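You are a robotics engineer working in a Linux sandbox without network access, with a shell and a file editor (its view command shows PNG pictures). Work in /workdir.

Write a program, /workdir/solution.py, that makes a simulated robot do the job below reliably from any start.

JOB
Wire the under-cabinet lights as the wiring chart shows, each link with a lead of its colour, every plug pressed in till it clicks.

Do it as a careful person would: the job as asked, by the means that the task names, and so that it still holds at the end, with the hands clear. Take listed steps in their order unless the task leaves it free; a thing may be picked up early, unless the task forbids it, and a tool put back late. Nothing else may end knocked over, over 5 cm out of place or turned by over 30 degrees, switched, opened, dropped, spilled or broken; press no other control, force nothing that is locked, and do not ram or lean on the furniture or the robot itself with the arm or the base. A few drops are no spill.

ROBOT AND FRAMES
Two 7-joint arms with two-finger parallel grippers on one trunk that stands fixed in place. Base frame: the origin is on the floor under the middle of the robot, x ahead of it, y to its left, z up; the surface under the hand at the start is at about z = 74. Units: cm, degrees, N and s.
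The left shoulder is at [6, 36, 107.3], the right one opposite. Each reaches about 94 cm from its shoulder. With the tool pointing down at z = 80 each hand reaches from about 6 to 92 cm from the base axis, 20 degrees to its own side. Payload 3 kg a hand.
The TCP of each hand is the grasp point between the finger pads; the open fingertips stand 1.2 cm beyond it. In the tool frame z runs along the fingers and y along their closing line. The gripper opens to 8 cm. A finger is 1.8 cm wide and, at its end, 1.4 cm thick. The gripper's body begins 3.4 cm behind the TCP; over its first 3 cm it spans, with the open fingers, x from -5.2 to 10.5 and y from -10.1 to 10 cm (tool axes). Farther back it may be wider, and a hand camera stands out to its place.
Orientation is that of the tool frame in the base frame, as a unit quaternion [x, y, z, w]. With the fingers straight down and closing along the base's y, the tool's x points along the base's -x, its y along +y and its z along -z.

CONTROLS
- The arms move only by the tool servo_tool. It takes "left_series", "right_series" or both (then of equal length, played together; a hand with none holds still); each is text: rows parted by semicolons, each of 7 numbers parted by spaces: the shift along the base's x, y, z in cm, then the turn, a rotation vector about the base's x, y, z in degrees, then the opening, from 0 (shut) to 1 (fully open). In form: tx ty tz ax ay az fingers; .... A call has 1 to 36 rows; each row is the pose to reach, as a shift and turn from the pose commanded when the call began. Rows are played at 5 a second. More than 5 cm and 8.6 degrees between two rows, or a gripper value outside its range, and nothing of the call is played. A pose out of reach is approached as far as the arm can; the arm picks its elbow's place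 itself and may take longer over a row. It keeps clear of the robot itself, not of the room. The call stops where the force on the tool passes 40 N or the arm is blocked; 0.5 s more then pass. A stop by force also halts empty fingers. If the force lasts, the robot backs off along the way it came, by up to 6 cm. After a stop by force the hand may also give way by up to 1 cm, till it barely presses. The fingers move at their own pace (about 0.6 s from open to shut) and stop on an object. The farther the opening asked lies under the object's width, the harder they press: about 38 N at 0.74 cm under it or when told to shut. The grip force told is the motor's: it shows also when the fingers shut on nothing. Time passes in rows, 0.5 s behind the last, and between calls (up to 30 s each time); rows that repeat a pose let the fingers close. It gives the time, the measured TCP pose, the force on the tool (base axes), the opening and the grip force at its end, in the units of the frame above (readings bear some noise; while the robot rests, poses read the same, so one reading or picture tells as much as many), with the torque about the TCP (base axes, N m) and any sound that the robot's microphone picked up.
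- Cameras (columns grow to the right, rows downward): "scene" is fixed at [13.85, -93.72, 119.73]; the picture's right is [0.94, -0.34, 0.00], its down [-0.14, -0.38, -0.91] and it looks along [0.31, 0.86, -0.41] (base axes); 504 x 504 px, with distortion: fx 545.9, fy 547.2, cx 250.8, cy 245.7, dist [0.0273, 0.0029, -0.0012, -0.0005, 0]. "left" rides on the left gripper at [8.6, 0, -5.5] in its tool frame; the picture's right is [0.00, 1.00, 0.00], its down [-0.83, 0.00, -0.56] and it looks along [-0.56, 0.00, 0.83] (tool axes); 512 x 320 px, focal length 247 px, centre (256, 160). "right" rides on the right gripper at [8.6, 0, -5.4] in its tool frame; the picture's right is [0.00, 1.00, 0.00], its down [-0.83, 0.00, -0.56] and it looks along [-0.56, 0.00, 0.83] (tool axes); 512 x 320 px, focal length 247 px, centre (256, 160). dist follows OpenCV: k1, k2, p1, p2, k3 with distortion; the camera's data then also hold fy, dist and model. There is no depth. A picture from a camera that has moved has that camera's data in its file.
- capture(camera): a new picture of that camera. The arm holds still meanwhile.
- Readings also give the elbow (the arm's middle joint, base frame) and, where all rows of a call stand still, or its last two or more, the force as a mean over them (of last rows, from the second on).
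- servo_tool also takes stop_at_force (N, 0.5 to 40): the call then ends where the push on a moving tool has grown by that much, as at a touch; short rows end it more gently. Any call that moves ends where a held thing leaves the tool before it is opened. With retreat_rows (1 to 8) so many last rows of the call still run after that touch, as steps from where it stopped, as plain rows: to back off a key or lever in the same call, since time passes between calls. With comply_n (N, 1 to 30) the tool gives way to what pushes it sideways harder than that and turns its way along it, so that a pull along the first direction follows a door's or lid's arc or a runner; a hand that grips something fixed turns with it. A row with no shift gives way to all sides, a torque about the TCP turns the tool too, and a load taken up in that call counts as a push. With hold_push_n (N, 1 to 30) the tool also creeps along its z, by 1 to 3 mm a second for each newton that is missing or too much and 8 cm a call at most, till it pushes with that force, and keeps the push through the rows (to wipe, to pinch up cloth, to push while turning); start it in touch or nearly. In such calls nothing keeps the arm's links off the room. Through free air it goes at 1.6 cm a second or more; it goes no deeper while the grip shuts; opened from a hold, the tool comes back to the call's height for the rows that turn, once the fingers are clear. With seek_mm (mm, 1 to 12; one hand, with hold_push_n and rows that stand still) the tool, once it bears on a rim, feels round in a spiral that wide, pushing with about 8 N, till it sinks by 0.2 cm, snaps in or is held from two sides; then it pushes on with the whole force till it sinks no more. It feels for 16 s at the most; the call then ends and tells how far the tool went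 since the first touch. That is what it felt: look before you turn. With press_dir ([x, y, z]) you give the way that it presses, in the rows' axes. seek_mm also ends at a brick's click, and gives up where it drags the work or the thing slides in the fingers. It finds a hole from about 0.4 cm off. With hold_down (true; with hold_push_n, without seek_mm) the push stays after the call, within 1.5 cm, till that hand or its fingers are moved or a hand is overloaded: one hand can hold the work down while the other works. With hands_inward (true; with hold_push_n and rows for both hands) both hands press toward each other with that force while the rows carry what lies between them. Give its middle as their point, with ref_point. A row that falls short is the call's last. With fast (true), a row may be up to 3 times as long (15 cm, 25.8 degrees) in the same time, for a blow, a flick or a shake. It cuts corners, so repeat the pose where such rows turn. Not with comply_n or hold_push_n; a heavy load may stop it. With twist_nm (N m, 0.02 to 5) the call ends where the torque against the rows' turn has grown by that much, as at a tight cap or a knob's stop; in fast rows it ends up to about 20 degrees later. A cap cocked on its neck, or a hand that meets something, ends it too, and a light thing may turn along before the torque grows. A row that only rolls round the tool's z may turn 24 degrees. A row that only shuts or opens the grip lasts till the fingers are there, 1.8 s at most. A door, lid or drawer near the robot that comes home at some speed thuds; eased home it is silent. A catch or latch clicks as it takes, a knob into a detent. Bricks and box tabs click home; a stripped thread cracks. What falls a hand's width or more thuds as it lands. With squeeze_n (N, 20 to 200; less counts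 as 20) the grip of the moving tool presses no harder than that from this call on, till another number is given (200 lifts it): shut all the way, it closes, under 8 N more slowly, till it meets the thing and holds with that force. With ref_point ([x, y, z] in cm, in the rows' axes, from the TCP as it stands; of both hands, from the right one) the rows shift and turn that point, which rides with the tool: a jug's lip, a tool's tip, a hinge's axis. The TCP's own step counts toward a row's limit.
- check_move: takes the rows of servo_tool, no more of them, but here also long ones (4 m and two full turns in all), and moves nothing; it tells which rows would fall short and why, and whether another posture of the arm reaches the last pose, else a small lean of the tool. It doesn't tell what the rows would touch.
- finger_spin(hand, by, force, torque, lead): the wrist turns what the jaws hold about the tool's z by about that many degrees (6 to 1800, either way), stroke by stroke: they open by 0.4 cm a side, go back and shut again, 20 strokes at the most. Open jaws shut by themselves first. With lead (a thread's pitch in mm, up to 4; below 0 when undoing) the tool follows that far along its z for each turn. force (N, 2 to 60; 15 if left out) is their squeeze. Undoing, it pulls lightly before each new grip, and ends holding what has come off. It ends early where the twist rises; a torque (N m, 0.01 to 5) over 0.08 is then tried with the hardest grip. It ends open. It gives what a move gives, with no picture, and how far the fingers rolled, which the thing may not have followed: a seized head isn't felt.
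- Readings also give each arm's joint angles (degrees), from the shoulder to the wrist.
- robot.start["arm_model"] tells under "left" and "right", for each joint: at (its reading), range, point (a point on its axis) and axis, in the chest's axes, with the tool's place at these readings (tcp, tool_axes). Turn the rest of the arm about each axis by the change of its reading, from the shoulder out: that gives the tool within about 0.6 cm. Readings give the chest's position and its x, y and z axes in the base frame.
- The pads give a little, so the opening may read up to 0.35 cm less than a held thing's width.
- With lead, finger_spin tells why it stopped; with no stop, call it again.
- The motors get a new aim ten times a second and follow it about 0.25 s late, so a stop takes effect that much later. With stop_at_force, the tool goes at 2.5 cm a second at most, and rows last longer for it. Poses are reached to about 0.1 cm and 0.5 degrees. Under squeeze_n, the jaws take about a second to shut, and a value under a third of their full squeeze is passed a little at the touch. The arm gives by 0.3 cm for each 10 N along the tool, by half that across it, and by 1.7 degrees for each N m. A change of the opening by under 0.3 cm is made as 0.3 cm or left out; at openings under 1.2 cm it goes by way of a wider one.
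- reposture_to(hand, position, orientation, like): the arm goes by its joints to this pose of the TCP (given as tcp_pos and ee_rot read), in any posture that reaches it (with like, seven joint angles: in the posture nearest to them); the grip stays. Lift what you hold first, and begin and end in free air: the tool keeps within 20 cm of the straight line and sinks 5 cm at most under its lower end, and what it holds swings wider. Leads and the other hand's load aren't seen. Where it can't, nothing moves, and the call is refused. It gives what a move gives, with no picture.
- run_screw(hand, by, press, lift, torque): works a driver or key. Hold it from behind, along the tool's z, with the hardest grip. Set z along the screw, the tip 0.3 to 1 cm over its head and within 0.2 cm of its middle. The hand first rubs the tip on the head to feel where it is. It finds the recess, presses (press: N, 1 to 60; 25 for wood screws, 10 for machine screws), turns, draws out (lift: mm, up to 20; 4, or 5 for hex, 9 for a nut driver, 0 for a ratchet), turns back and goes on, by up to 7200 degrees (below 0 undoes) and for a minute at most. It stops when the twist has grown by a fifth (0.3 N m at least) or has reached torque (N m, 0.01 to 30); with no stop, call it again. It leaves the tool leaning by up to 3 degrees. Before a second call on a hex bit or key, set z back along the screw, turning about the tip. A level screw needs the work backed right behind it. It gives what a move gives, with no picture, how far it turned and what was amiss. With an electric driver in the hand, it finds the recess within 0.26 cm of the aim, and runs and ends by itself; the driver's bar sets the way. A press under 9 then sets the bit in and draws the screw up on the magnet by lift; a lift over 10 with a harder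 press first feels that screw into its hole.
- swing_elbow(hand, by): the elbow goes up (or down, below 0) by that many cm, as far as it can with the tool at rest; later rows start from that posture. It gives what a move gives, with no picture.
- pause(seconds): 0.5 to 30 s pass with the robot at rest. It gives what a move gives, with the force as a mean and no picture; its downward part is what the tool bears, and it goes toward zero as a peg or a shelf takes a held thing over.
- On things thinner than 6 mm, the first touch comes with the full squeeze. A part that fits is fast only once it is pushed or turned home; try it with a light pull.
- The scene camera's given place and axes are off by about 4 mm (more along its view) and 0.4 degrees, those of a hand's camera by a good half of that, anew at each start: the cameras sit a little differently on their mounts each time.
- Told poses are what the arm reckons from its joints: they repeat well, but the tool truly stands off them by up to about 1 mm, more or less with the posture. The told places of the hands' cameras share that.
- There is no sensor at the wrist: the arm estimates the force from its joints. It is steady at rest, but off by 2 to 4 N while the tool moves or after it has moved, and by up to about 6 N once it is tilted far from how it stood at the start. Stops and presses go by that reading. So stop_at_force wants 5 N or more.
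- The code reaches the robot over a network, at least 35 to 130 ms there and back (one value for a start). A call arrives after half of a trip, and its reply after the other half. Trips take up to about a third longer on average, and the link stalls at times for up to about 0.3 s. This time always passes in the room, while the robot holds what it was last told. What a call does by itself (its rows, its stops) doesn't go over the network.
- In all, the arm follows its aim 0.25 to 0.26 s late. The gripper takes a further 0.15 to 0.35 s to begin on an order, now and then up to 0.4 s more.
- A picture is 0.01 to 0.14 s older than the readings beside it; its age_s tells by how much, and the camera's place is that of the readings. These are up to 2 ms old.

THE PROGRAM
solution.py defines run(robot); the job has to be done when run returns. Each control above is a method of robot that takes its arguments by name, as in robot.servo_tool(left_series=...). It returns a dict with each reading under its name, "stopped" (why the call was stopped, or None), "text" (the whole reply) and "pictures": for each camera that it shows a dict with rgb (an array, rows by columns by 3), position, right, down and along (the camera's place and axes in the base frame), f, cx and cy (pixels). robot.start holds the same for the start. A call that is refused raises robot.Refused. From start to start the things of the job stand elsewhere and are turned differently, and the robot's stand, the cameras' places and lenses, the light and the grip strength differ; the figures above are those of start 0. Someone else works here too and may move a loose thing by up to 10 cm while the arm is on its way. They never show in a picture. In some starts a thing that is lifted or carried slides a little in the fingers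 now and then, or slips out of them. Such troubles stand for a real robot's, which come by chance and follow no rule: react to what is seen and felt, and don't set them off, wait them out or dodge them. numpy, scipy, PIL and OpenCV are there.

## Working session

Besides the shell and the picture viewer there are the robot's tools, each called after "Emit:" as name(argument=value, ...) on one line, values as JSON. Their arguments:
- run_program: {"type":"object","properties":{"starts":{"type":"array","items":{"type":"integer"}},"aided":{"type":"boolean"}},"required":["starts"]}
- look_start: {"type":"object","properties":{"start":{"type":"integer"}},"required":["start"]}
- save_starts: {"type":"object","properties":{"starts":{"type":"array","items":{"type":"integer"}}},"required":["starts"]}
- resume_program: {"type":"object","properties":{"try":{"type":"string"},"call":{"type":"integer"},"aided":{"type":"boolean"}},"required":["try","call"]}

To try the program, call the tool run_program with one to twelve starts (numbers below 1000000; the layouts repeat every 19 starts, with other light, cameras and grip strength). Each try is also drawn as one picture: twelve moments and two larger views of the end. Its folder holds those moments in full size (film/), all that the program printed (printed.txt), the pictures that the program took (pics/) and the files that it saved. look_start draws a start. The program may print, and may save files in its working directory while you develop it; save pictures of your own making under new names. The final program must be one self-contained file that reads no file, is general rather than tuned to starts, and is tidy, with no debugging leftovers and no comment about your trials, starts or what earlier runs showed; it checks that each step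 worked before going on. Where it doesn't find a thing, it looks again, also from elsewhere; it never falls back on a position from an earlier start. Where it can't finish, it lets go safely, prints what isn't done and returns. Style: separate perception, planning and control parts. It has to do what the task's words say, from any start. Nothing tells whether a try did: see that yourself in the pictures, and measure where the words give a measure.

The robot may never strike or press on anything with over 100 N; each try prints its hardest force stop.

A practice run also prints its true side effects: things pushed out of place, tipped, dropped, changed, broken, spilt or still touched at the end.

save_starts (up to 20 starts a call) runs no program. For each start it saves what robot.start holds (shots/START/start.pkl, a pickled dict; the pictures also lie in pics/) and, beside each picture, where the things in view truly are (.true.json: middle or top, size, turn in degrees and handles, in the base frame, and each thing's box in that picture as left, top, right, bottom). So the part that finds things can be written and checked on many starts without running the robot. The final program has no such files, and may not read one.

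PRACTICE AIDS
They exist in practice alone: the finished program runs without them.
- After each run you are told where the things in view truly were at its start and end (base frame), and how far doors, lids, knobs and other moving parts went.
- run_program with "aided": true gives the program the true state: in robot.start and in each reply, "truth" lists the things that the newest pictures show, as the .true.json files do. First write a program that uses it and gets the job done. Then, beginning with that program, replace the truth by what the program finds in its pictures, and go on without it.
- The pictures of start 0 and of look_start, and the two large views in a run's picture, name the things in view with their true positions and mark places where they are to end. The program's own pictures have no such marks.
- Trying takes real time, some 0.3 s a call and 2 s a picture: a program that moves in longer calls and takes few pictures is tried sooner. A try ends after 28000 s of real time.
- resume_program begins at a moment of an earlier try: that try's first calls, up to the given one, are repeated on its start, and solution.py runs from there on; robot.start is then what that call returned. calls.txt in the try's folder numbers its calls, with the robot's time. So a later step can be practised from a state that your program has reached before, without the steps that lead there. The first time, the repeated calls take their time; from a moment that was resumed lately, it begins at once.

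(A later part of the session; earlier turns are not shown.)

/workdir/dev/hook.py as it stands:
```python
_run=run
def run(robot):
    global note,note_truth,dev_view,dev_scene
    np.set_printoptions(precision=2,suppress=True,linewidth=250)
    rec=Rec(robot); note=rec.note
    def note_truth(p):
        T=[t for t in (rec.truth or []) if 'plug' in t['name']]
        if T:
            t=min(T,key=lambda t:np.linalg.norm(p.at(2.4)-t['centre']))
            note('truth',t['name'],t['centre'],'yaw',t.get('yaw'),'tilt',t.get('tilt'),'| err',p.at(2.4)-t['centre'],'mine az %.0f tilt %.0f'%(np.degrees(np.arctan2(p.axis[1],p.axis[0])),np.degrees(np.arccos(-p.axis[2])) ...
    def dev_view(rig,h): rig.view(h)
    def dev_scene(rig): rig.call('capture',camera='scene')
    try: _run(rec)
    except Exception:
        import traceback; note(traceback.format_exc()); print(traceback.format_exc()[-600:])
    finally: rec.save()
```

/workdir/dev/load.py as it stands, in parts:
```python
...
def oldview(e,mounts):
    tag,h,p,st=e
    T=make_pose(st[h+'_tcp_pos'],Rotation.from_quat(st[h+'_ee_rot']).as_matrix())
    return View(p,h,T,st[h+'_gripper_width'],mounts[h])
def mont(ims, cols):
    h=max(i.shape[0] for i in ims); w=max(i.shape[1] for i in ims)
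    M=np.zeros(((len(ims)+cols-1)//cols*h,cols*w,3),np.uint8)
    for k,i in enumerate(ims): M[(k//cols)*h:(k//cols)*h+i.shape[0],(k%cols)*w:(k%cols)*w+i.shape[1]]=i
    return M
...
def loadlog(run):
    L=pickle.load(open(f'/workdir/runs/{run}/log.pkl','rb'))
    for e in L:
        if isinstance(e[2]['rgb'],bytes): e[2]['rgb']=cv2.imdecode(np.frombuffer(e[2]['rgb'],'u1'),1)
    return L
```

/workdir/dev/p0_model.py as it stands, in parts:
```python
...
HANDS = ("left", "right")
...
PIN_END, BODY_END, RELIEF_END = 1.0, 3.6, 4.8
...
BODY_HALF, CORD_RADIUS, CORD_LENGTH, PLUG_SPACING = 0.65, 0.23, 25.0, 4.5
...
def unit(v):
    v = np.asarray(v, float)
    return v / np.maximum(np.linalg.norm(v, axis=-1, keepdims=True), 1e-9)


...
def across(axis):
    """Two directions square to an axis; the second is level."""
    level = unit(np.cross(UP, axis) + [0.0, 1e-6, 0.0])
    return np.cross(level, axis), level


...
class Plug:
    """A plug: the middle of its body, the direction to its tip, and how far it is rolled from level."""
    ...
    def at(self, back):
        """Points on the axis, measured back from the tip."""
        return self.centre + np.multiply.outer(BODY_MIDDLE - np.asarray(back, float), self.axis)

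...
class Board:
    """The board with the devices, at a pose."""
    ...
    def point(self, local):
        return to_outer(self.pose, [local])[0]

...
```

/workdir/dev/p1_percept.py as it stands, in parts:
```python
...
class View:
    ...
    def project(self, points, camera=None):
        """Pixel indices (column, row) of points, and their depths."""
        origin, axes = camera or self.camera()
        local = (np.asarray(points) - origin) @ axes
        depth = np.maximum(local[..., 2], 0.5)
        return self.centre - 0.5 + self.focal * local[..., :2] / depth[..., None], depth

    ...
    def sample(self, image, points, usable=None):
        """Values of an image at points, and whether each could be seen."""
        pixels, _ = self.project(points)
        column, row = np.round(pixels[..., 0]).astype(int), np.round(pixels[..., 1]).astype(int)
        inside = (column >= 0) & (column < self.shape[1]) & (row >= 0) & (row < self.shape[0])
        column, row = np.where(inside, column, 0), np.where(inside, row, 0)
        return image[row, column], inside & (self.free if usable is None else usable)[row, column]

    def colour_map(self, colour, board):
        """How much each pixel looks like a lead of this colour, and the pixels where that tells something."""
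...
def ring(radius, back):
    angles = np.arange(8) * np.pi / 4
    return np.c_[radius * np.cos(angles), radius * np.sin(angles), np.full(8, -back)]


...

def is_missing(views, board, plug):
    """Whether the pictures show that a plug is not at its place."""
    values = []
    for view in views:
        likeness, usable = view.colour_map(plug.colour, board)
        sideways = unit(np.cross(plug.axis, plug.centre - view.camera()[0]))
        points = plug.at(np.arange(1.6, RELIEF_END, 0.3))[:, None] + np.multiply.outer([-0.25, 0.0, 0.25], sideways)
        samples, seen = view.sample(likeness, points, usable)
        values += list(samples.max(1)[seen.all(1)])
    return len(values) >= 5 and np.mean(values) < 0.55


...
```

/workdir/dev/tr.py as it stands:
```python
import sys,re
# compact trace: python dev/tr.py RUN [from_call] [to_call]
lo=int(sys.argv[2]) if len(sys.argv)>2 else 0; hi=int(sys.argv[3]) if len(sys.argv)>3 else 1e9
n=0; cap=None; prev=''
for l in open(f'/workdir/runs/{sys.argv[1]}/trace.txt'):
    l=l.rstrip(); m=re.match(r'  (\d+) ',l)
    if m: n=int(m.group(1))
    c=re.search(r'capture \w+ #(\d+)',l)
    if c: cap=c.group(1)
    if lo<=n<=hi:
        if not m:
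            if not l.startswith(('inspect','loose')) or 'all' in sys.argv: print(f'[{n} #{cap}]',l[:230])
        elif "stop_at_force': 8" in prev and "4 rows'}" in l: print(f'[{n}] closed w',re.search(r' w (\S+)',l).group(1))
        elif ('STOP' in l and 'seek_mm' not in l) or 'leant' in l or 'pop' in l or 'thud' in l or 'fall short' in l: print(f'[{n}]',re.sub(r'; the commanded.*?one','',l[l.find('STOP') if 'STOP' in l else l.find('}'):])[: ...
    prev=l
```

```bash
cd /workdir && awk '$1>=118 && $1<=136 || /^(seek|rock|transfer|SETB)/ && n>=118 && n<=136 {print} /^  [0-9]+ /{n=$1}' runs/011_start32/trace.txt | cut -c1-520 | head -40; python dev/st.py 011 "run in ('30','32','33','36') and res not in ('','S')"
```

```text
  118 servo_tool {'right_series': '5 rows', 'stop_at_force': 12} t=259/432 [60.85, 9.05, 83.3] w 2.23 F [1.7, -0.3, -0.2] q [84, 54, -45, 104, 11, 17, 58] 
  119 servo_tool {'right_series': '7 rows'} t=261/434 [58.0, 9.0, 105.96] w 2.23 F [1.3, 2.3, 1.5] q [102, 32, -64, 107, 1, 37, 56] 
  120 reposture_to {'hand': 'right', 'position': [32.0, -62.0, 112.0], 'orientation': [0.4, 0.9, 0.0, 0.0], 'like': [-45.0, -25.0, 0.0, 140.0, 0.0, 60.0, 0.0]} t=270/445 [32.0, -62.04, 111.98] w 2.23 F [1.4, -0.8, 1.5] q [-46, -34, 0, 144, 0, 70, 0] 
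  121 reposture_to {'hand': 'left', 'position': [44.0, -22.7, 106.0], 'orientation': [0.0, 1.0, -0.0, 0.3], 'like': [97.9, 24.8, -41.4, 100.7, -16.0, 44.2, 69.4]} t=275/448 [44.04, -22.72, 105.98] w 8.01 F [-0.6, 1.4, -1.9] q [96, 24, -40, 101, -17, 44, 70] 
  122 check_move {'left_series': '12 rows'} every row is in reach
transfer left 1.86 slant -58 offset -0.93 droll 180 grasp z [ 0.53 -0.02 -0.85] end z [ 0.73  0.42 -0.53] 46
  123 servo_tool {'left_series': '6 rows'} t=277/450 [36.43, -22.7, 84.37] w 8.01 F [-1.1, -0.1, -1.7] q [100, 41, -36, 111, -19, 24, 88] 
  124 capture left #27
  125 servo_tool {'left_series': '4 rows'} t=279/454 [38.23, -22.86, 78.62] w 2.94 F [-1.9, 0.9, -2.1] q [95, 49, -33, 107, -18, 19, 89] 
  126 servo_tool {'left_series': '6 rows', 'stop_at_force': 8} t=281/455 [39.01, -22.89, 75.7] w 2.94 F [-0.4, 1.0, -2.1] q [94, 53, -32, 104, -17, 18, 89] 
  127 servo_tool {'left_series': '4 rows'} t=283/458 [39.0, -22.88, 75.7] w 1.22 F [-0.8, 0.5, -2.2] q [94, 53, -32, 104, -17, 17, 88] 
  128 servo_tool {'left_series': '31 rows'} t=290/474 [51.1, -7.56, 96.07] w 1.22 F [0.4, 0.8, -2.9] q [86, 26, -33, 113, -55, 54, -43] 
  129 servo_tool {'left_series': '11 rows'} t=292/483 [58.09, -6.33, 83.46] w 1.22 F [0.0, 2.3, -4.5] q [76, 47, -31, 102, -56, 45, -51] 
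  130 capture left #28
  131 servo_tool {'left_series': '3 rows', 'hold_push_n': 25, 'seek_mm': 6, 'press_dir': [0, 0, -1]} t=311/525 [58.06, -6.31, 80.76] w 1.22 F [0.1, -4.6, 1.8] q [74, 50, -29, 100, -55, 45, -49]  the left tool went since the first touch: [0.07, 0.01, -0.49]
seek 0.0 [-0.03  0.02 -2.7 ] radial -0.03 w 1.22 False
  132 servo_tool {'left_series': '4 rows'} t=313/528 [58.78, -5.58, 83.16] w 1.22 F [-0.1, 1.3, -3.4] q [74, 47, -30, 101, -57, 46, -51] 
  133 servo_tool {'left_series': '3 rows', 'hold_push_n': 25, 'seek_mm': 6, 'press_dir': [0, 0, -1]} t=331/572 [59.4, -5.63, 81.51] w 1.22 F [0.5, 6.1, 6.2] q [72, 50, -28, 99, -58, 46, -49]  the left tool went since the first touch: [0.64, -0.04, -0.02]
seek 0.7 [ 1.31  0.7  -1.95] radial 1.47 w 1.22 False
  134 servo_tool {'left_series': '5 rows'} t=332/576 [57.32, -6.88, 83.08] w 1.22 F [0.6, 1.8, -4.0] q [74, 46, -28, 101, -58, 47, -49] 
  135 servo_tool {'left_series': '3 rows', 'hold_push_n': 25, 'seek_mm': 6, 'press_dir': [0, 0, -1]} t=351/623 [58.01, -6.91, 81.5] w 1.22 F [-2.7, 4.9, 5.4] q [72, 49, -26, 99, -58, 47, -49]  the left tool went since the first touch: [0.68, -0.06, -0.01]
seek -0.7 [-0.08 -0.58 -1.96] radial -0.37 w 1.22 False
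  136 servo_tool {'left_series': '36 rows'} t=359/640 [41.55, -19.64, 95.75] w 1.22 F [-0.2, 1.7, -3.1] q [91, 26, -30, 110, -35, 41, 58] 
L 32 123 hub 3 l 1.9 sl -58 -0.93 dr 180 t90/90 w 1.22 tilt 0 dx 0.12 dz -0.06 sss the plug does not go home
L 36 145 hub 2 r 2.8 sl -58 -0.93 dr 0 t83/90 w 1.24 tilt 9 dx -0.05 dz 0.29 srR
L 36 212 hub 2 l 3.8 sl 40 0.93 dr 180 t84/90 w 1.24 tilt 6 dx 0.16 dz 0.03 srR
L 36 391 hub 1 l 8.7 sl 40 0.93 dr 180 t79/90 w 3.56 tilt None   something is in the fingers' way
L 36 89 hub 2 r 2.5 sl 46 0.93 dr 180 t82/90 w 1.24 tilt 9 dx 0.08 dz -0.07 srR
T 36 448 hub 1 l 4.1 sl -65 -0.93 dr 180 t90/90 w 3.48 tilt None   something is in the fingers' way
T 32 66 hub 2 l 2.2 sl 34 0.93 dr 180 t51/52 w 1.22 tilt 8 dx -0.42 dz -0.21 srrrR
T 32 747 driver OUT l 2.1 sl 34 0.93 dr 165 t37/33 w 1.22 tilt 9 dx 0.47 dz -0.68 sssrR
T 33 97 hub 1 r 2.9 sl 34 0.93 dr 90 t46/46 w 1.22 tilt 5 dx 0.57 dz -0.44 sR
T 33 153 hub 3 l 1.8 sl 50 0.93 dr 105 t52/53 w 1.25 tilt 1 dx -0.07 dz 0.01 sR
T 36 294 hub 2 l 7.0 sl 50 0.93 dr 180 t79/79 w 3.48 tilt None   something is in the fingers' way
```

```bash
cd /workdir && for r in runs/01[01]_start*; do echo $(basename $r) $(grep -h SETBACK $r/trace.txt | cut -c9-60 | sort | uniq -c | sort -rn | tr '\n' ';' | sed 's/  */ /g' | cut -c1-330); done; cat > tmp/t25.py <<'E'
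import pickle,glob,numpy as np,re
np.set_printoptions(precision=1,suppress=True)
# leads that changed place between two captures although no hand came down in between
for d in sorted(glob.glob('runs/01[01]_start*')):
    L=pickle.load(open(d+'/log.pkl','rb')); low={}
    for l in open(d+'/trace.txt'):
        m=re.match(r'  (\d+) servo.*? t=\S+ \[(.*?)\]',l)
        if m: low[int(m[1])]=np.array(eval(m[2]))
    last={}
    for tag,h,p,st in L[:70]:
        n=int(tag)
        for t in st['truth'] or []:
            if 'lead' in t['name'] and not t['name'].startswith('white'):
                c=np.array(t['centre'])
                if t['name'] in last:
                    n0,c0=last[t['name']]
                    near=min([np.linalg.norm(v-c0) for k,v in low.items() if n0<k<=n] or [99])
                    if np.linalg.norm(c-c0)>1 and c0[2]<75 and c[2]<76: print(d[5:],t['name'],n0,n,c0,c,'near %.0f'%near)
                last[t['name']]=(n,c)
E
python tmp/t25.py
```

```text
010_start19 2 the plug does not go home; 1 the fingers missed the plug; 1 no way is found to bring the plug to its socket;
010_start20 6 the fingers missed the plug; 1 the plug does not go home;
010_start22 27 the fingers missed the plug; 16 no tethered plug; 2 something is in the fingers' way; 1 the plug does not go home;
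010_start23
010_start25 10 no way is found to bring the plug to its socket; 8 no tethered plug; 7 the fingers missed the plug; 5 no loose black lead is to be seen; 3 the plug is no longer where it was; 1 something is in the fingers' way;
010_start29 39 no tethered plug; 5 the fingers missed the plug; 1 the plug is no longer where it was;
011_start30
011_start31 26 no way is found to take the lead; 22 the right hand cannot rise; 9 no loose red lead is to be seen; 3 the plug does not go home; 2 the plug slipped out of the fingers; 2 the plug is no longer where it was; 1 the right hand did not arrive: it fell short; 1 the fingers missed the plug;
011_start32 2 no loose white lead is to be seen; 1 the plug does not go home;
011_start33
011_start34 15 no way is found to take the lead; 8 no loose blue lead is to be seen; 5 no loose white lead is to be seen; 4 the plug is no longer where it was; 4 the fingers missed the plug; 4 no loose black lead is to be seen; 3 the plug does not go home; 2 the right hand did not arrive: stopped in row 3 (rig; 2 no loose red lead is to be
011_start35 55 no way is found to take the lead; 4 the plug does not go home; 1 the right hand did not arrive: it fell short; 1 the left hand did not arrive: it fell short;
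011_start36 3 something is in the fingers' way; 1 no way is found to take the lead;
011_start37
```

```bash
cd /workdir && for r in 010_start25 010_start29 011_start31 011_start34; do echo == $r; python dev/tr.py $r | grep -B4 "no longer\|slipped" | grep -v "=====" | cut -c1-200 | head -24; done; cat > tmp/t25.py <<'E'
import pickle,glob,numpy as np,re
np.set_printoptions(precision=1,suppress=True)
for d in sorted(glob.glob('runs/01[01]_start*')):
    L=pickle.load(open(d+'/log.pkl','rb'))
    first=[]; out=[]
    for tag,h,p,st in L[:12]:
        for t in st['truth'] or []:
            if 'lead' in t['name'] and t['centre'][2]<75:
                c=np.array(t['centre'])
                if all(np.linalg.norm(c-f)>.7 for f in first): first.append(c)
    print(d[5:],len(first),end='; ')
E
python tmp/t25.py
```

```text
== 010_start25
[647 #178] truth red barrel plug [53.9, 16.8, 79.8] yaw 77.0 tilt 0 | err [-2.2  -1.55  5.01] mine az 98 tilt 11
[650 #178] transfer left 3.66 slant -34 offset -0.3 droll 75 grasp z [ 0.51  0.34 -0.79] end z [ 0.1   0.55 -0.83] 59
[652 #179] hover [-0.04  0.13 -0.12] [0.07 0.02 0.  ] 0.35 -0.0 1.0
[652 #179] truth red barrel plug [53.9, 16.8, 79.8] yaw 77.0 tilt 0 | err [-2.24 -1.43  4.89] mine az 79 tilt 12
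[652 #179] SETBACK the plug is no longer where it was
--
[855 #241] truth red barrel plug [53.9, 16.8, 79.8] yaw 77.0 tilt 0 | err [-2.12 -2.03  4.93] mine az 90 tilt 11
[858 #241] transfer left 3.46 slant -34 offset -0.3 droll 75 grasp z [ 0.51  0.38 -0.77] end z [ 0.53  0.19 -0.83] 63
[860 #242] hover [-0.17  0.32 -0.02] [0.04 0.04 0.01] 0.4 -0.02 1.0
[860 #242] truth red barrel plug [53.9, 16.8, 79.8] yaw 77.0 tilt 0 | err [-2.29 -1.72  4.91] mine az 81 tilt 14
[860 #242] SETBACK the plug is no longer where it was
--
[883 #251] truth white barrel plug [53.9, 4.2, 79.9] yaw 130.0 tilt 1 | err [-1.9  -1.77  4.86] mine az -169 tilt 5
[887 #251] transfer right 3.56 slant -34 offset -0.3 droll 150 grasp z [ 0.48  0.05 -0.87] end z [ 0.48 -0.28 -0.83] 61
[889 #252] hover [ 0.34  0.37 -0.81] [0.23 0.06 0.01] 0.17 -0.13 1.0
[889 #252] truth white barrel plug [53.9, 4.2, 79.9] yaw 130.0 tilt 1 | err [-1.58 -1.4   4.05] mine az 15 tilt 9
[889 #252] SETBACK the plug is no longer where it was
== 010_start29
[322 #84] transfer right 4.46 slant 46 offset 0.93 droll 0 grasp z [ 0.62  0.32 -0.72] end z [ 0.55  0.46 -0.69] 26
[324 #85] hover [ 0.02  0.01 -0.  ] [-0.  0.  0.] -0.0 -0.0 1.0
[324 #85] truth black barrel plug [58.5, 12.8, 75.0] yaw 48.0 tilt 75 | err [-9.99 19.5  -0.17] mine az 28 tilt 90
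[324 #85] SETBACK the plug is no longer where it was
== 011_start31
[562 #169] truth white barrel plug [44.5, -3.2, 74.6] yaw -66.0 tilt 90 | err [0.27 0.08 0.1 ] mine az 23 tilt 90
[564] STOP stopped in row 7 (left hand): the force on the tool changed by as much as was asked; the commanded pose now lies on the row's line, as far along as the tool got
[565] closed w 1.25
[569 #170] seek 0.0 [-0.2  -0.53 -3.17] radial -0.49 w 0.62 False
[572 #170] SETBACK the plug slipped out of the fingers
--
[802 #243] transfer right 3.45 slant 40 offset 0.93 droll 0 grasp z [-0.55  0.53 -0.64] end z [-0.22  0.6  -0.77] 36
[804 #244] hover [ 0.01 -0.    0.  ] [-0. -0.  0.] -0.0 -0.0 1.0
[804 #244] truth white barrel plug [50.4, -27.0, 75.0] yaw -125.0 tilt 87 | err [ -0.46 -23.8   -0.3 ] mine az 136 tilt 90
[804 #244] SETBACK the plug is no longer where it was
--
[1008 #310] transfer right 3.87 slant 40 offset 0.93 droll 0 grasp z [-0.54  0.54 -0.64] end z [ 0.32  0.56 -0.77] 30
[1010 #311] hover [-0.02  0.02  0.  ] [-0. -0.  0.] -0.0 -0.0 1.0
[1010 #311] truth white barrel plug [50.4, -27.0, 75.0] yaw -125.0 tilt 87 | err [  2.3  -20.71  -0.3 ] mine az 135 tilt 90
[1010 #311] SETBACK the plug is no longer where it was
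--
[1235 #384] hover [-0.09 -0.02  0.12] [-0.04  0.    0.04] 0.9 0.53 0.44
[1235 #384] truth black barrel plug [39.8, 27.7, 74.6] yaw -66.0 tilt 90 | err [20.04  4.72  4.49] mine az -94 tilt 92
[1235 #384] LAY OUT
[1238] closed w 1.17
[1243 #384] SETBACK the plug slipped out of the fingers
== 011_start34
[255 #71] free [([-5.3, 5.3, 0.8], [1.0, -0.07, 0.01], -1, 0.97), ([-4.8, 9.7, 0.8], [1.0, -0.08, 0.02], 6, 0.97), ([-1.5, 2.8, 1.8], [-0.64, -0.47, -0.61], 35, 0.96), ([5.5, -1.9, 6.4], [-0.26, -0.12
[258 #71] transfer left 0.75 slant -90 offset -0.93 droll 180 grasp z [ 0.84  0.46 -0.29] end z [ 0.  0. -1.] 93
[260 #72] hover [ 0.08 -0.03 -0.05] [ 0. -0.  0.] 0.73 0.28 1.0
[260 #72] truth white barrel plug [64.5, 3.7, 80.5] yaw 114.0 tilt 16 | err [0.02 0.45 0.14] mine az -154 tilt 17
[260 #72] SETBACK the plug is no longer where it was
--
[778 #216] free [([-10.4, -25.3, 0.8], [0.62, -0.78, 0.02], 42, 0.99), ([-10.5, -10.7, 1.2], [0.39, 0.92, -0.04], -2, 0.69), ([-12.5, -14.2, 1.5], [-0.34, -0.92, -0.19], 3, 0.67)]
[781 #216] transfer left 0.45 slant 50 offset 0.93 droll 0 grasp z [ 0.26  0.56 -0.79] end z [ 0.42  0.27 -0.87] 68
[783 #217] hover [ 0.17  0.13 -0.21] [-0.02  0.01  0.02] 0.56 0.39 1.0
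[783 #217] truth white barrel plug [49.3, -4.8, 74.7] yaw -21.0 tilt 94 | err [-0.44 -0.32  0.45] mine az 69 tilt 89
[783 #217] SETBACK the plug is no longer where it was
--
[1309 #371] free [([14.5, 33.3, 3.8], [0.11, 0.98, -0.15], 36, 0.84), ([8.2, 23.9, 10.9], [-0.3, -0.92, 0.25], -47, 0.75), ([3.6, 31.3, 11.1], [-0.03, 0.97, -0.22], 58, 0.69), ([8.0, 29.9, 11.9], [0.5
[1312 #371] transfer left 1.03 slant 70 offset 0.93 droll 15 grasp z [-0.64  0.16 -0.75] end z [ 0.29  0.18 -0.94] 39
[1314 #372] hover [0. 0. 0.] [-0. -0. -0.] 0.46 0.08 1.0
[1314 #372] truth red barrel plug [48.7, 29.1, 74.6] yaw -82.0 tilt 90 | err [12.65  8.14 10.7 ] mine az 92 tilt 77
[1314 #372] SETBACK the plug is no longer where it was
--
[1487 #428] free [([14.5, 33.2, 3.8], [-0.0, 1.0, -0.03], 30, 0.79), ([5.3, 31.9, 9.9], [0.09, 0.93, -0.36], -21, 0.73), ([6.9, 35.4, 4.7], [-0.05, 0.99, 0.13], 41, 0.59), ([6.6, 31.6, 5.4], [0.17, -0
[1490 #428] transfer left 1.89 slant 34 offset 0.93 droll 15 grasp z [-0.39  0.7  -0.6 ] end z [ 0.59  0.02 -0.81] 26
[1492 #429] hover [ 0.21  0.38 -0.28] [ 0.09 -0.07 -0.12] 0.42 -0.08 0.6
[1492 #429] truth red barrel plug [48.7, 29.1, 74.6] yaw -82.0 tilt 90 | err [14.51  9.14  9.29] mine az 78 tilt 61
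[1492 #429] SETBACK the plug is no longer where it was
010_start19 6; 010_start20 6; 010_start22 6; 010_start23 6; 010_start25 6; 010_start29 5; 011_start30 6; 011_start31 6; 011_start32 6; 011_start33 6; 011_start34 6; 011_start35 6; 011_start36 6; 011_start37 6; 
```

```bash
cd /workdir && mkdir -p dev/old/v011 && cp dev/p*.py dev/old/v011/ && grep -h "seek_mm" runs/011_start33/trace.txt | head -3 | sed 's/.*q \[[^]]*\]//' ; grep -h "seek_mm" runs/011_start3*/trace.txt | sed 's/.*q \[[^]]*\]//; s/[-0-9.]\+/#/g; s/left\|right/H/g' | sort | uniq -c | sort -rn | cut -c1-420; python - <<'E'
p='/workdir/dev/p1_percept.py'; s=open(p).read()
s=s.replace('''def is_missing(views, board, plug):''','''def trace_cord(views, board, plug):
    """Points 1 cm apart along the cord that leaves a plug: the smooth run that best agrees with the pictures."""
    maps = [(view, *view.colour_map(plug.colour, board)) for view in views]
    maps = [(view, cv2.GaussianBlur(likeness, (0, 0), 1.3) - 0.7 * cv2.GaussianBlur(likeness, (0, 0), 9.0), usable)
            for view, likeness, usable in maps]
    bends = np.concatenate([np.zeros((1, 2)), ring(0.15, 0)[:, :2], ring(0.32, 0)[:, :2], ring(0.55, 0)[:, :2]])
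    runs, headings, scores = plug.at([RELIEF_END])[None], -plug.axis[None], np.zeros(1)
    for _ in range(20):
        headings = unit(headings[:, None] + bends @ np.stack(across(headings), 1)).reshape(-1, 3)
        runs = np.repeat(runs, len(bends), axis=0)
        points = runs[:, -1] + headings
        points[:, 2] = np.maximum(points[:, 2], board.place[2] + CORD_RADIUS)
        values, seen = np.array([view.sample(ridges, points, usable) for view, ridges, usable in maps]).swapaxes(0, 1)
        scores = ((scores[:, None] - 0.5 * (bends ** 2).sum(1)).ravel() - 0.01 * (points[:, 2] - board.place[2])
                  + (values * seen).sum(0) / (seen.sum(0) + 0.5))
        order = np.argsort(-scores)[:6000]
        _, firsts = np.unique(np.round(np.c_[points, headings][order] / 0.3), axis=0, return_index=True)
        kept = order[np.sort(firsts)[:600]]
        runs, headings, scores = np.concatenate([runs, points[:, None]], 1)[kept], headings[kept], scores[kept]
    return runs[0]


def is_missing(views, board, plug):''')
open(p,'w').write(s)
E
cat > tmp/t26.py <<'E'
exec(open('/workdir/dev/load.py').read())
def setup(run):
    line=[l for l in open(f'/workdir/runs/{run}/trace.txt') if l.startswith('board [')][-1]
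    b=Board(*map(float,re.search(r'board \[(.*?)\]',line)[1].split()))
    M={h:np.array(eval(re.search(h+r"': array\((\[.*?\])",line)[1])) for h in HANDS}
    return b,M,loadlog(run)
if __name__=='__main__' and len(sys.argv)>1:
  ims=[]
  for arg in sys.argv[1:]:
    run,last,colour=arg.split(':'); last=int(last)
    b,M,L=setup(run); V=[oldview(e,M) for e in L[last-3:last+1]]
    cap=0
    for l in open(f'runs/{run}/trace.txt'):
        c=re.search(r'capture \w+ #(\d+)',l)
        if c: cap=int(c[1])
        if l.startswith('free') and cap==last: F=eval(l[5:]); break
    P=[Plug(colour,b.point(f[0]),unit(f[1]),f[2]) for f in F if f[3]>.75][:2]
    t=time.time(); C=[trace_cord(V,b,p) for p in P]; print(arg,time.time()-t,[c[::4,2]-74 for c in C])
    for v in V:
        im=np.ascontiguousarray(v.rgb[:,:,::-1]).copy()
        for c,col in zip(C,((0,0,255),(255,0,0))):
            for k,q in enumerate(v.project(c)[0]): cv2.circle(im,tuple(np.round(q).astype(int)),2 if k==12 else 1,col,-1)
        ims.append(cv2.resize(np.ascontiguousarray(im[::-1,::-1]),None,fx=.85,fy=.85,interpolation=cv2.INTER_AREA))
  cv2.imwrite('tmp/v.png',mont(ims,4))
E
python tmp/t26.py 011_start36:64:white 011_start36:104:white 011_start36:135:white 011_start36:172:white 011_start36:152:white
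```

```text
 STOP stopped in row 3 (left hand): it sank and bears again, or is held from two sides; the commanded pose is now the measured one the left tool went since the first touch: [-0.05, -0.08, -0.69] heard: snap
 STOP stopped in row 3 (left hand): it sank and bears again, or is held from two sides; the commanded pose is now the measured one the left tool went since the first touch: [0.04, -0.01, -0.59] heard: snap
 STOP stopped in row 3 (right hand): it sank and bears again, or is held from two sides; the commanded pose is now the measured one the right tool went since the first touch: [-0.01, 0.04, -0.76] heard: snap
     45  STOP stopped in row # (H hand): it sank and bears again, or is held from two sides; the commanded pose is now the measured one the H tool went since the first touch: [#, #, #] heard: snap
     36   the H tool went since the first touch: [#, #, #]
     18  STOP stopped in row # (H hand): it sank and bears again, or is held from two sides; the commanded pose is now the measured one the H tool went since the first touch: [#, #, #]
011_start36:64:white 0.428023099899292 [array([0.74, 0.42, 0.3 , 0.3 , 0.3 , 0.3 ]), array([1.4 , 2.49, 3.92, 3.51, 0.3 , 0.3 ])]
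011_start36:104:white 0.44121623039245605 [array([0.64, 0.3 , 0.3 , 0.3 , 0.3 , 0.3 ]), array([2.15, 1.74, 0.3 , 0.3 , 0.3 , 0.3 ])]
011_start36:135:white 0.42220497131347656 [array([0.65, 0.71, 0.3 , 0.3 , 0.3 , 0.3 ]), array([1.02, 0.3 , 0.3 , 0.3 , 0.3 , 0.3 ])]
011_start36:172:white 0.4228348731994629 [array([0.97, 0.3 , 0.3 , 0.3 , 0.3 , 0.3 ]), array([1.02, 0.3 , 0.3 , 0.3 , 0.3 , 0.3 ])]
011_start36:152:white 0.4348902702331543 [array([0.72, 0.49, 0.3 , 0.3 , 0.3 , 0.3 ]), array([0.92, 0.3 , 0.3 , 0.3 , 0.3 , 0.3 ])]
```

View /workdir/tmp/v.png

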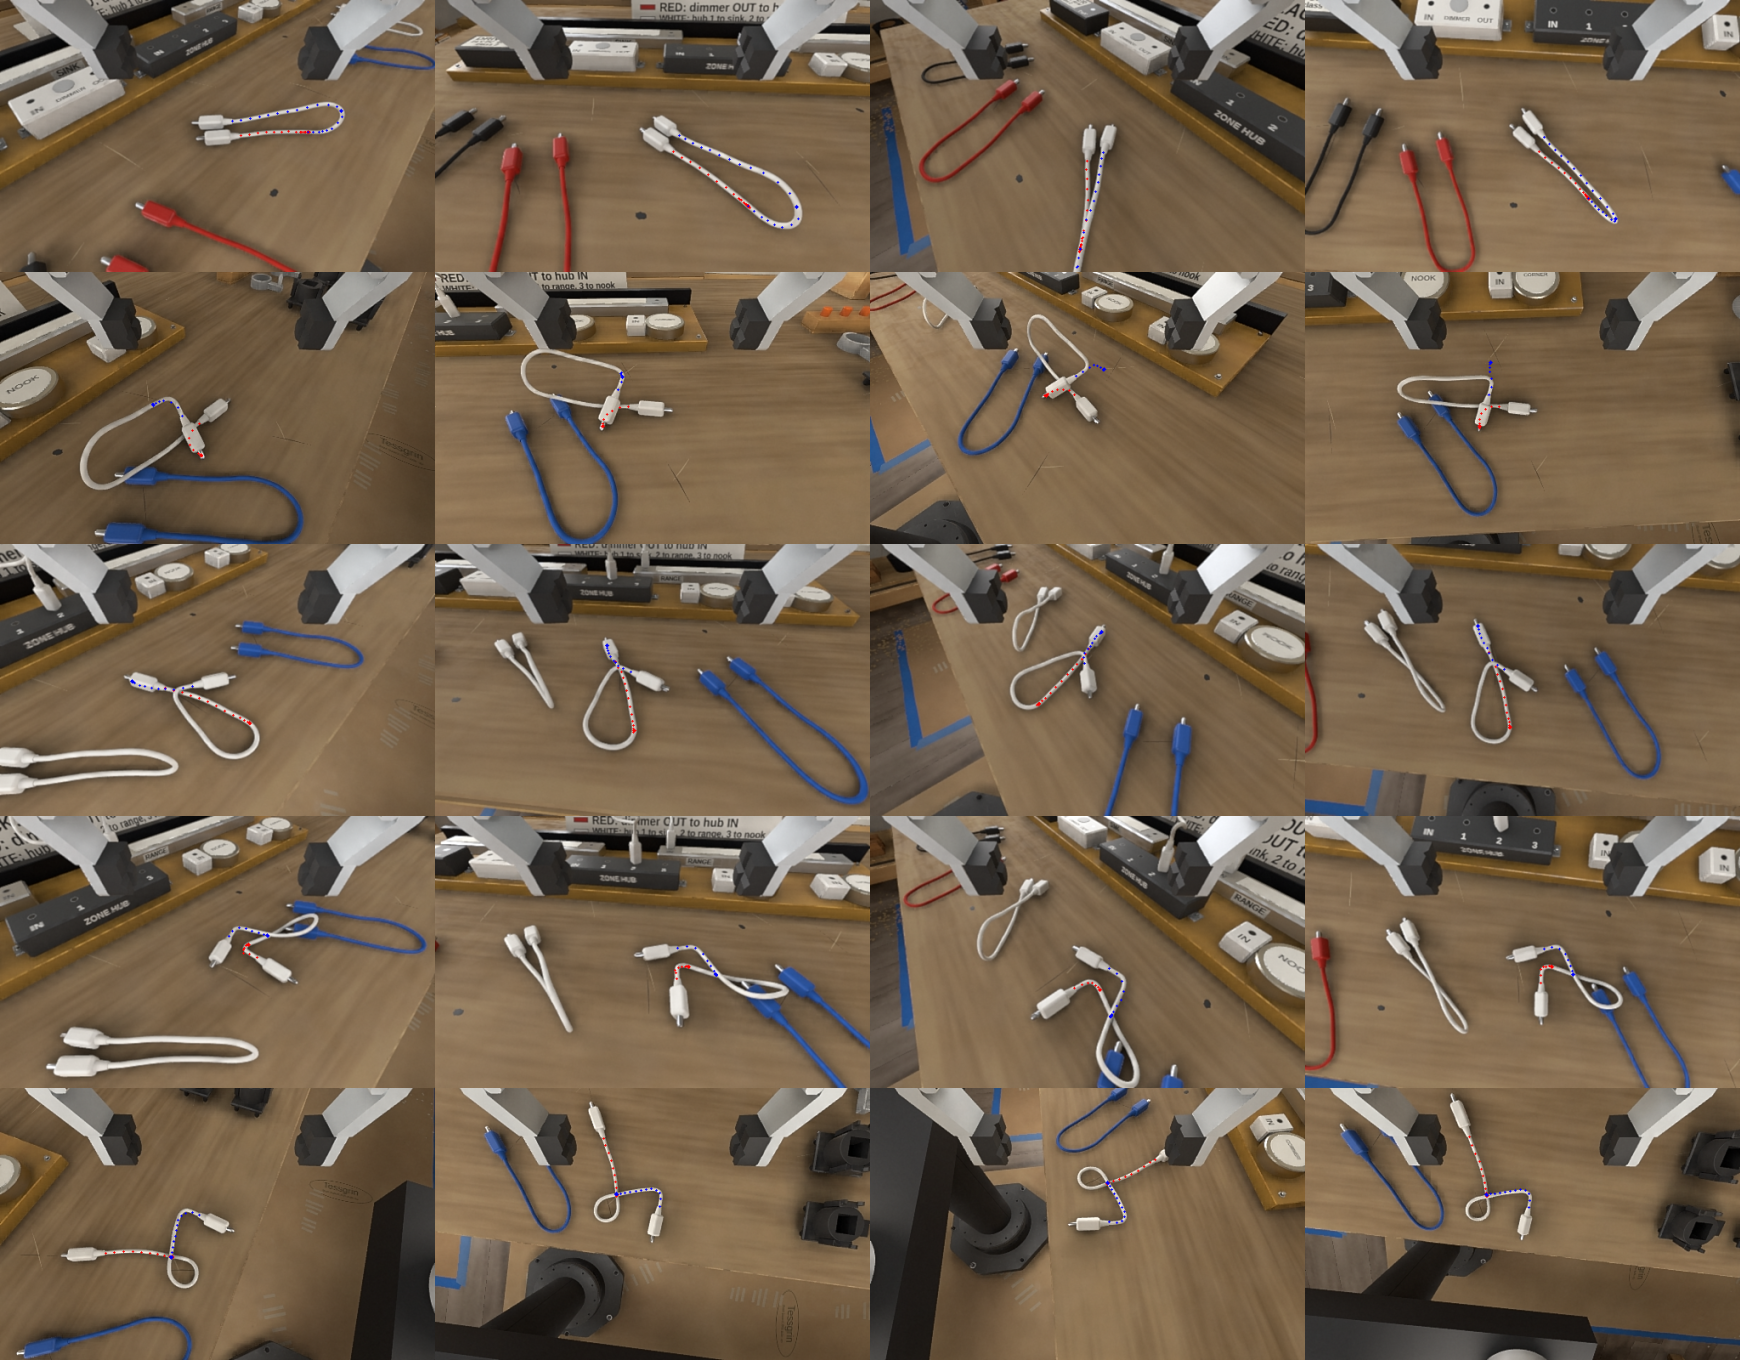

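```bash
cd /workdir && wc -l dev/p*.py && cat dev/p0_model.py && cat dev/build.py dev/resume.py
```

```text
  240 dev/p0_model.py
  408 dev/p1_percept.py
  389 dev/p2_plan.py
  106 dev/p3_control.py
  425 dev/p4_job.py
 1568 total
"""Wire the under-cabinet lights: six leads, each plugged into the two sockets that the chart names.

Parts: the model of the things, perception, planning, control, and the job that ties them together.
Lengths are in cm, angles in degrees, and poses are 4 x 4 matrices in the base frame.
"""
import itertools
import re
from dataclasses import dataclass

import cv2
import numpy as np
from scipy import ndimage
from scipy.optimize import least_squares
from scipy.spatial.transform import Rotation

# ======================================================================================================
# Model: the chart, the board, a lead and the hand
# ======================================================================================================

HANDS = ("left", "right")
SIDE = {"left": 1.0, "right": -1.0}
TABLE_Z = 74.0
UP = np.array([0.0, 0.0, 1.0])

# The chart's links. The first socket of each is in the front row; the crowded hub is served first.
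LINKS = (
    ("white", "hub 2", "range IN"),
    ("white", "hub 1", "sink IN"),
    ("white", "hub 3", "nook IN"),
    ("red", "dimmer OUT", "hub IN"),
    ("black", "driver OUT", "dimmer IN"),
    ("blue", "corner IN", "range OUT"),
)
COLOURS = ("white", "red", "black", "blue")

# Board frame: origin on the table under the middle of the front edge, x to the back, y to the left.
SOCKETS = {
    "driver OUT": (3.85, 27.44, 4.8),
    "dimmer IN": (3.85, 20.28, 4.4),
    "dimmer OUT": (3.85, 13.68, 4.4),
    "hub IN": (3.85, 5.85, 4.4),
    "hub 1": (3.85, 1.65, 4.4),
    "hub 2": (3.85, -2.52, 4.4),
    "hub 3": (3.85, -6.70, 4.4),
    "nook IN": (3.85, -15.18, 3.8),
    "corner IN": (3.85, -29.12, 3.8),
    "sink IN": (11.85, 6.96, 3.8),
    "range IN": (11.85, -6.94, 3.8),
    "range OUT": (11.85, -32.88, 3.8),
}
PLAIN_SOCKETS = ("dimmer IN", "dimmer OUT", "nook IN", "corner IN", "sink IN", "range IN", "range OUT")

# Boxes (x from, x to, y from, y to, top) with their shade.
PLATE = (0.0, 16.6, -40.0, 40.0, 1.6)
DEVICES = (
    ((1.05, 5.75, 25.5, 29.9, 4.8), "dark"),
    ((1.05, 5.75, 29.9, 37.2, 4.8), "mixed"),
    ((1.05, 5.55, 12.05, 21.8, 4.4), "light"),
    ((1.05, 5.55, -8.8, 8.0, 4.4), "dark"),
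    ((1.6, 5.1, -16.6, -13.8, 3.8), "light"),
    ((0.7, 6.3, -22.5, -16.9, 3.8), "light"),
    ((1.6, 5.1, -30.5, -27.8, 3.8), "light"),
    ((0.7, 6.3, -36.4, -30.8, 3.8), "light"),
    ((9.5, 13.1, 5.2, 34.7, 3.8), "light"),
    ((9.5, 13.1, -34.7, -5.2, 3.8), "light"),
    ((15.1, 16.7, -40.0, 40.0, 4.5), "dark"),
)
WORKTOP = (-29.0, -0.5, -54.0, 54.0, 1.5)      # the room before the board in which loose plugs lie
KNOB = (2.7, 5.1, 15.7, 18.2, 4.9)
NEIGHBOUR = (-28.0, 30.0, -120.0, -54.0, 9.0)   # the next workplace on the bench, with its parts
CHART_FOOT, CHART_LEAN, CHART_TOP, CHART_HALF_WIDTH = 17.5, 31.0, 27.5, 32.0

# A plug, measured back from its tip, and its cord.
PIN_END, BODY_END, RELIEF_END = 1.0, 3.6, 4.8
BODY_MIDDLE = (PIN_END + BODY_END) / 2
BODY_HALF, CORD_RADIUS, CORD_LENGTH, PLUG_SPACING = 0.65, 0.23, 25.0, 4.5

# Boxes of the hand in the tool frame (lower corner, upper corner).
HAND_BOXES = (
    ((-2.5, -10.1, -5.5), (2.5, 10.1, -3.4)),
    ((-3.2, -10.1, -12.6), (3.2, 10.1, -5.5)),
    ((-5.25, -1.7, -8.2), (-2.0, 1.7, -4.6)),
    ((7.6, -1.2, -7.4), (10.5, 1.2, -4.9)),
    ((3.2, -0.5, -10.0), (8.4, 0.5, -7.2)),
)


def finger_boxes(width):
    """Boxes of both fingers in the tool frame at this opening."""
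    half = width / 2
    one = (((-0.9, half, -1.0), (0.9, half + 1.45, 1.2)), ((-1.05, half + 0.3, -3.4), (1.05, half + 2.6, -1.0)))
    other = tuple(((a[0], -b[1], a[2]), (b[0], -a[1], b[2])) for a, b in one)
    return one + other


# ======================================================================================================
# Geometry
# ======================================================================================================

def unit(v):
    v = np.asarray(v, float)
    return v / np.maximum(np.linalg.norm(v, axis=-1, keepdims=True), 1e-9)


def turn(axis, degrees):
    """Rotation matrices about an axis, given as a letter or as vectors."""
    axis = np.eye(3)["xyz".index(axis)] if isinstance(axis, str) else unit(axis)
    vectors = axis * np.radians(np.asarray(degrees, float))[..., None]
    return Rotation.from_rotvec(vectors.reshape(-1, 3)).as_matrix().reshape(vectors.shape + (3,))


def rotation_vector(matrices):
    """Rotation vectors, in degrees."""
    vectors = Rotation.from_matrix(matrices.reshape(-1, 3, 3)).as_rotvec(degrees=True)
    return vectors.reshape(matrices.shape[:-1])


def transposed(matrices):
    return np.swapaxes(matrices, -1, -2)


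def make_pose(position, rotation):
    position, rotation = np.asarray(position, float), np.asarray(rotation, float)
    pose = np.zeros(np.broadcast_shapes(position.shape[:-1], rotation.shape[:-2]) + (4, 4))
    pose[..., :3, :3], pose[..., :3, 3], pose[..., 3, 3] = rotation, position, 1.0
    return pose


def shifted(pose, by):
    return make_pose(pose[..., :3, 3] + by, pose[..., :3, :3])


def to_outer(pose, points):
    """Points given in the frame of a pose, in the frame that the pose is given in."""
    return np.asarray(points, float) @ transposed(pose[..., :3, :3]) + pose[..., None, :3, 3]


def to_inner(pose, points):
    return (np.asarray(points, float) - pose[..., None, :3, 3]) @ pose[..., :3, :3]


def pose_gap(a, b):
    """Distance and angle between poses."""
    cosine = ((a[..., :3, :3] * b[..., :3, :3]).sum((-1, -2)) - 1) / 2
    return np.linalg.norm(a[..., :3, 3] - b[..., :3, 3], axis=-1), np.degrees(np.arccos(np.clip(cosine, -1, 1)))


def blend(a, b, share):
    """The pose at a share of the straight way from a to b."""
    vector = rotation_vector(b[..., :3, :3] @ transposed(a[..., :3, :3]))
    rotation = turn(vector, np.linalg.norm(vector, axis=-1) * share) @ a[..., :3, :3]
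    return make_pose(a[..., :3, 3] * (1 - share) + b[..., :3, 3] * share, rotation)


def subdivide(poses, step, angle):
    """Poses along a path (first axis), without its start, at most a step and an angle apart."""
    fine = []
    for a, b in zip(poses[:-1], poses[1:]):
        distance, rotation = pose_gap(a, b)
        count = int(max(1, np.ceil(max(np.max(distance) / step, np.max(rotation) / angle))))
        fine += [blend(a, b, (k + 1) / count) for k in range(count)]
    return fine


def box_corners(low, high):
    return np.array(list(itertools.product(*zip(low, high))), float)


def box_distance(points, low, high):
    """Signed distance of points from a box."""
    gap = np.maximum(np.asarray(low, points.dtype) - points, points - np.asarray(high, points.dtype))
    return np.sqrt((np.maximum(gap, 0) ** 2).sum(-1)) + np.minimum(gap.max(-1), 0)


def standing_box(box):
    """Lower and upper corner of a box that stands on the table."""
    return (box[0], box[2], 0.0), (box[1], box[3], box[4])


def across(axis):
    """Two directions square to an axis; the second is level."""
    level = unit(np.cross(UP, axis) + [0.0, 1e-6, 0.0])
    return np.cross(level, axis), level


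DOWN = np.diag([-1.0, 1.0, -1.0])


@dataclass(eq=False)
class Plug:
    """A plug: the middle of its body, the direction to its tip, and how far it is rolled from level."""
    colour: str
    centre: np.ndarray
    axis: np.ndarray
    roll: float = 0.0
    score: float = 1.0

    def frame(self, roll=0.0):
        """The frame at the tip: z along the plug, y square to a face, or rolled on by an angle."""
        return make_pose(self.at(0), np.c_[np.array(across(self.axis)).T, self.axis] @ turn("z", self.roll + roll))

    def with_pose(self, centre, axis, roll):
        """This plug moved a little, and rolled on by an angle."""
        face, (steep, level) = self.frame(roll)[:3, 1], across(axis)
        return Plug(self.colour, centre, axis, np.degrees(np.arctan2(-face @ steep, face @ level)), self.score)

    def facing(self, point):
        """This plug, with the face that looks most nearly at a point as its frame's y."""
        x, y, _ = to_inner(self.frame(), [point])[0]
        return self.with_pose(self.centre, self.axis, 90 * np.round(np.degrees(np.arctan2(-x, y)) / 90))

    def gap(self, other):
        return np.linalg.norm(self.centre - other.centre)

    def at(self, back):
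        """Points on the axis, measured back from the tip."""
        return self.centre + np.multiply.outer(BODY_MIDDLE - np.asarray(back, float), self.axis)

    @property
    def lying(self):
        return abs(self.axis[2]) < 0.14 and self.centre[2] < TABLE_Z + BODY_HALF + 0.35


class Board:
    """The board with the devices, at a pose."""

    def __init__(self, x, y, z, yaw):
        self.place = np.array([x, y, z, yaw], float)
        self.pose = make_pose([x, y, z], turn("z", yaw))

    def point(self, local):
        return to_outer(self.pose, [local])[0]

    def socket(self, name):
        return self.point(SOCKETS[name])

    def seated_plug(self, colour, name, roll=0.0):
        return Plug(colour, self.socket(name) + (BODY_MIDDLE - PIN_END) * UP, -UP, roll)


import sys,glob
s=''.join(open(f).read() for f in sorted(glob.glob('/workdir/dev/p[0-9]_*.py')))
if 'final' not in sys.argv:
    s+='\n'+open('/workdir/dev/rec.py').read()+open('/workdir/dev/hook.py').read()
    for a in sys.argv[1:]: s+='\n'+(open(a).read() if a.endswith('.py') else a)+'\n'
open('/workdir/solution.py','w').write(s); compile(s,'solution.py','exec'); print(len(s.split('\n')),'lines')
def restore(robot,run,seated=()):
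    s=_pk.load(open('/workdir/shots/0/start.pkl','rb'))
    for k in s:
        if k not in robot.start and k!='truth': robot.start[k]=s[k]
    w=Wiring(robot); line=[l for l in open(f'/workdir/runs/{run}/trace.txt') if l.startswith('board [')][-1]
    w.board=Board(*map(float,re.search(r'board \[(.*?)\]',line)[1].split()))
    for h in HANDS: w.rig.mounts[h][:]=eval(re.search(h+r"': array\((\[.*?\])",line)[1])
    for col,sock,roll in seated: w.seated[sock]=w.board.seated_plug(col,sock,roll)
    for h in HANDS:
        if abs(w.rig.pose(h)[1,3])>58: w.parked.add(h)
    return w
```

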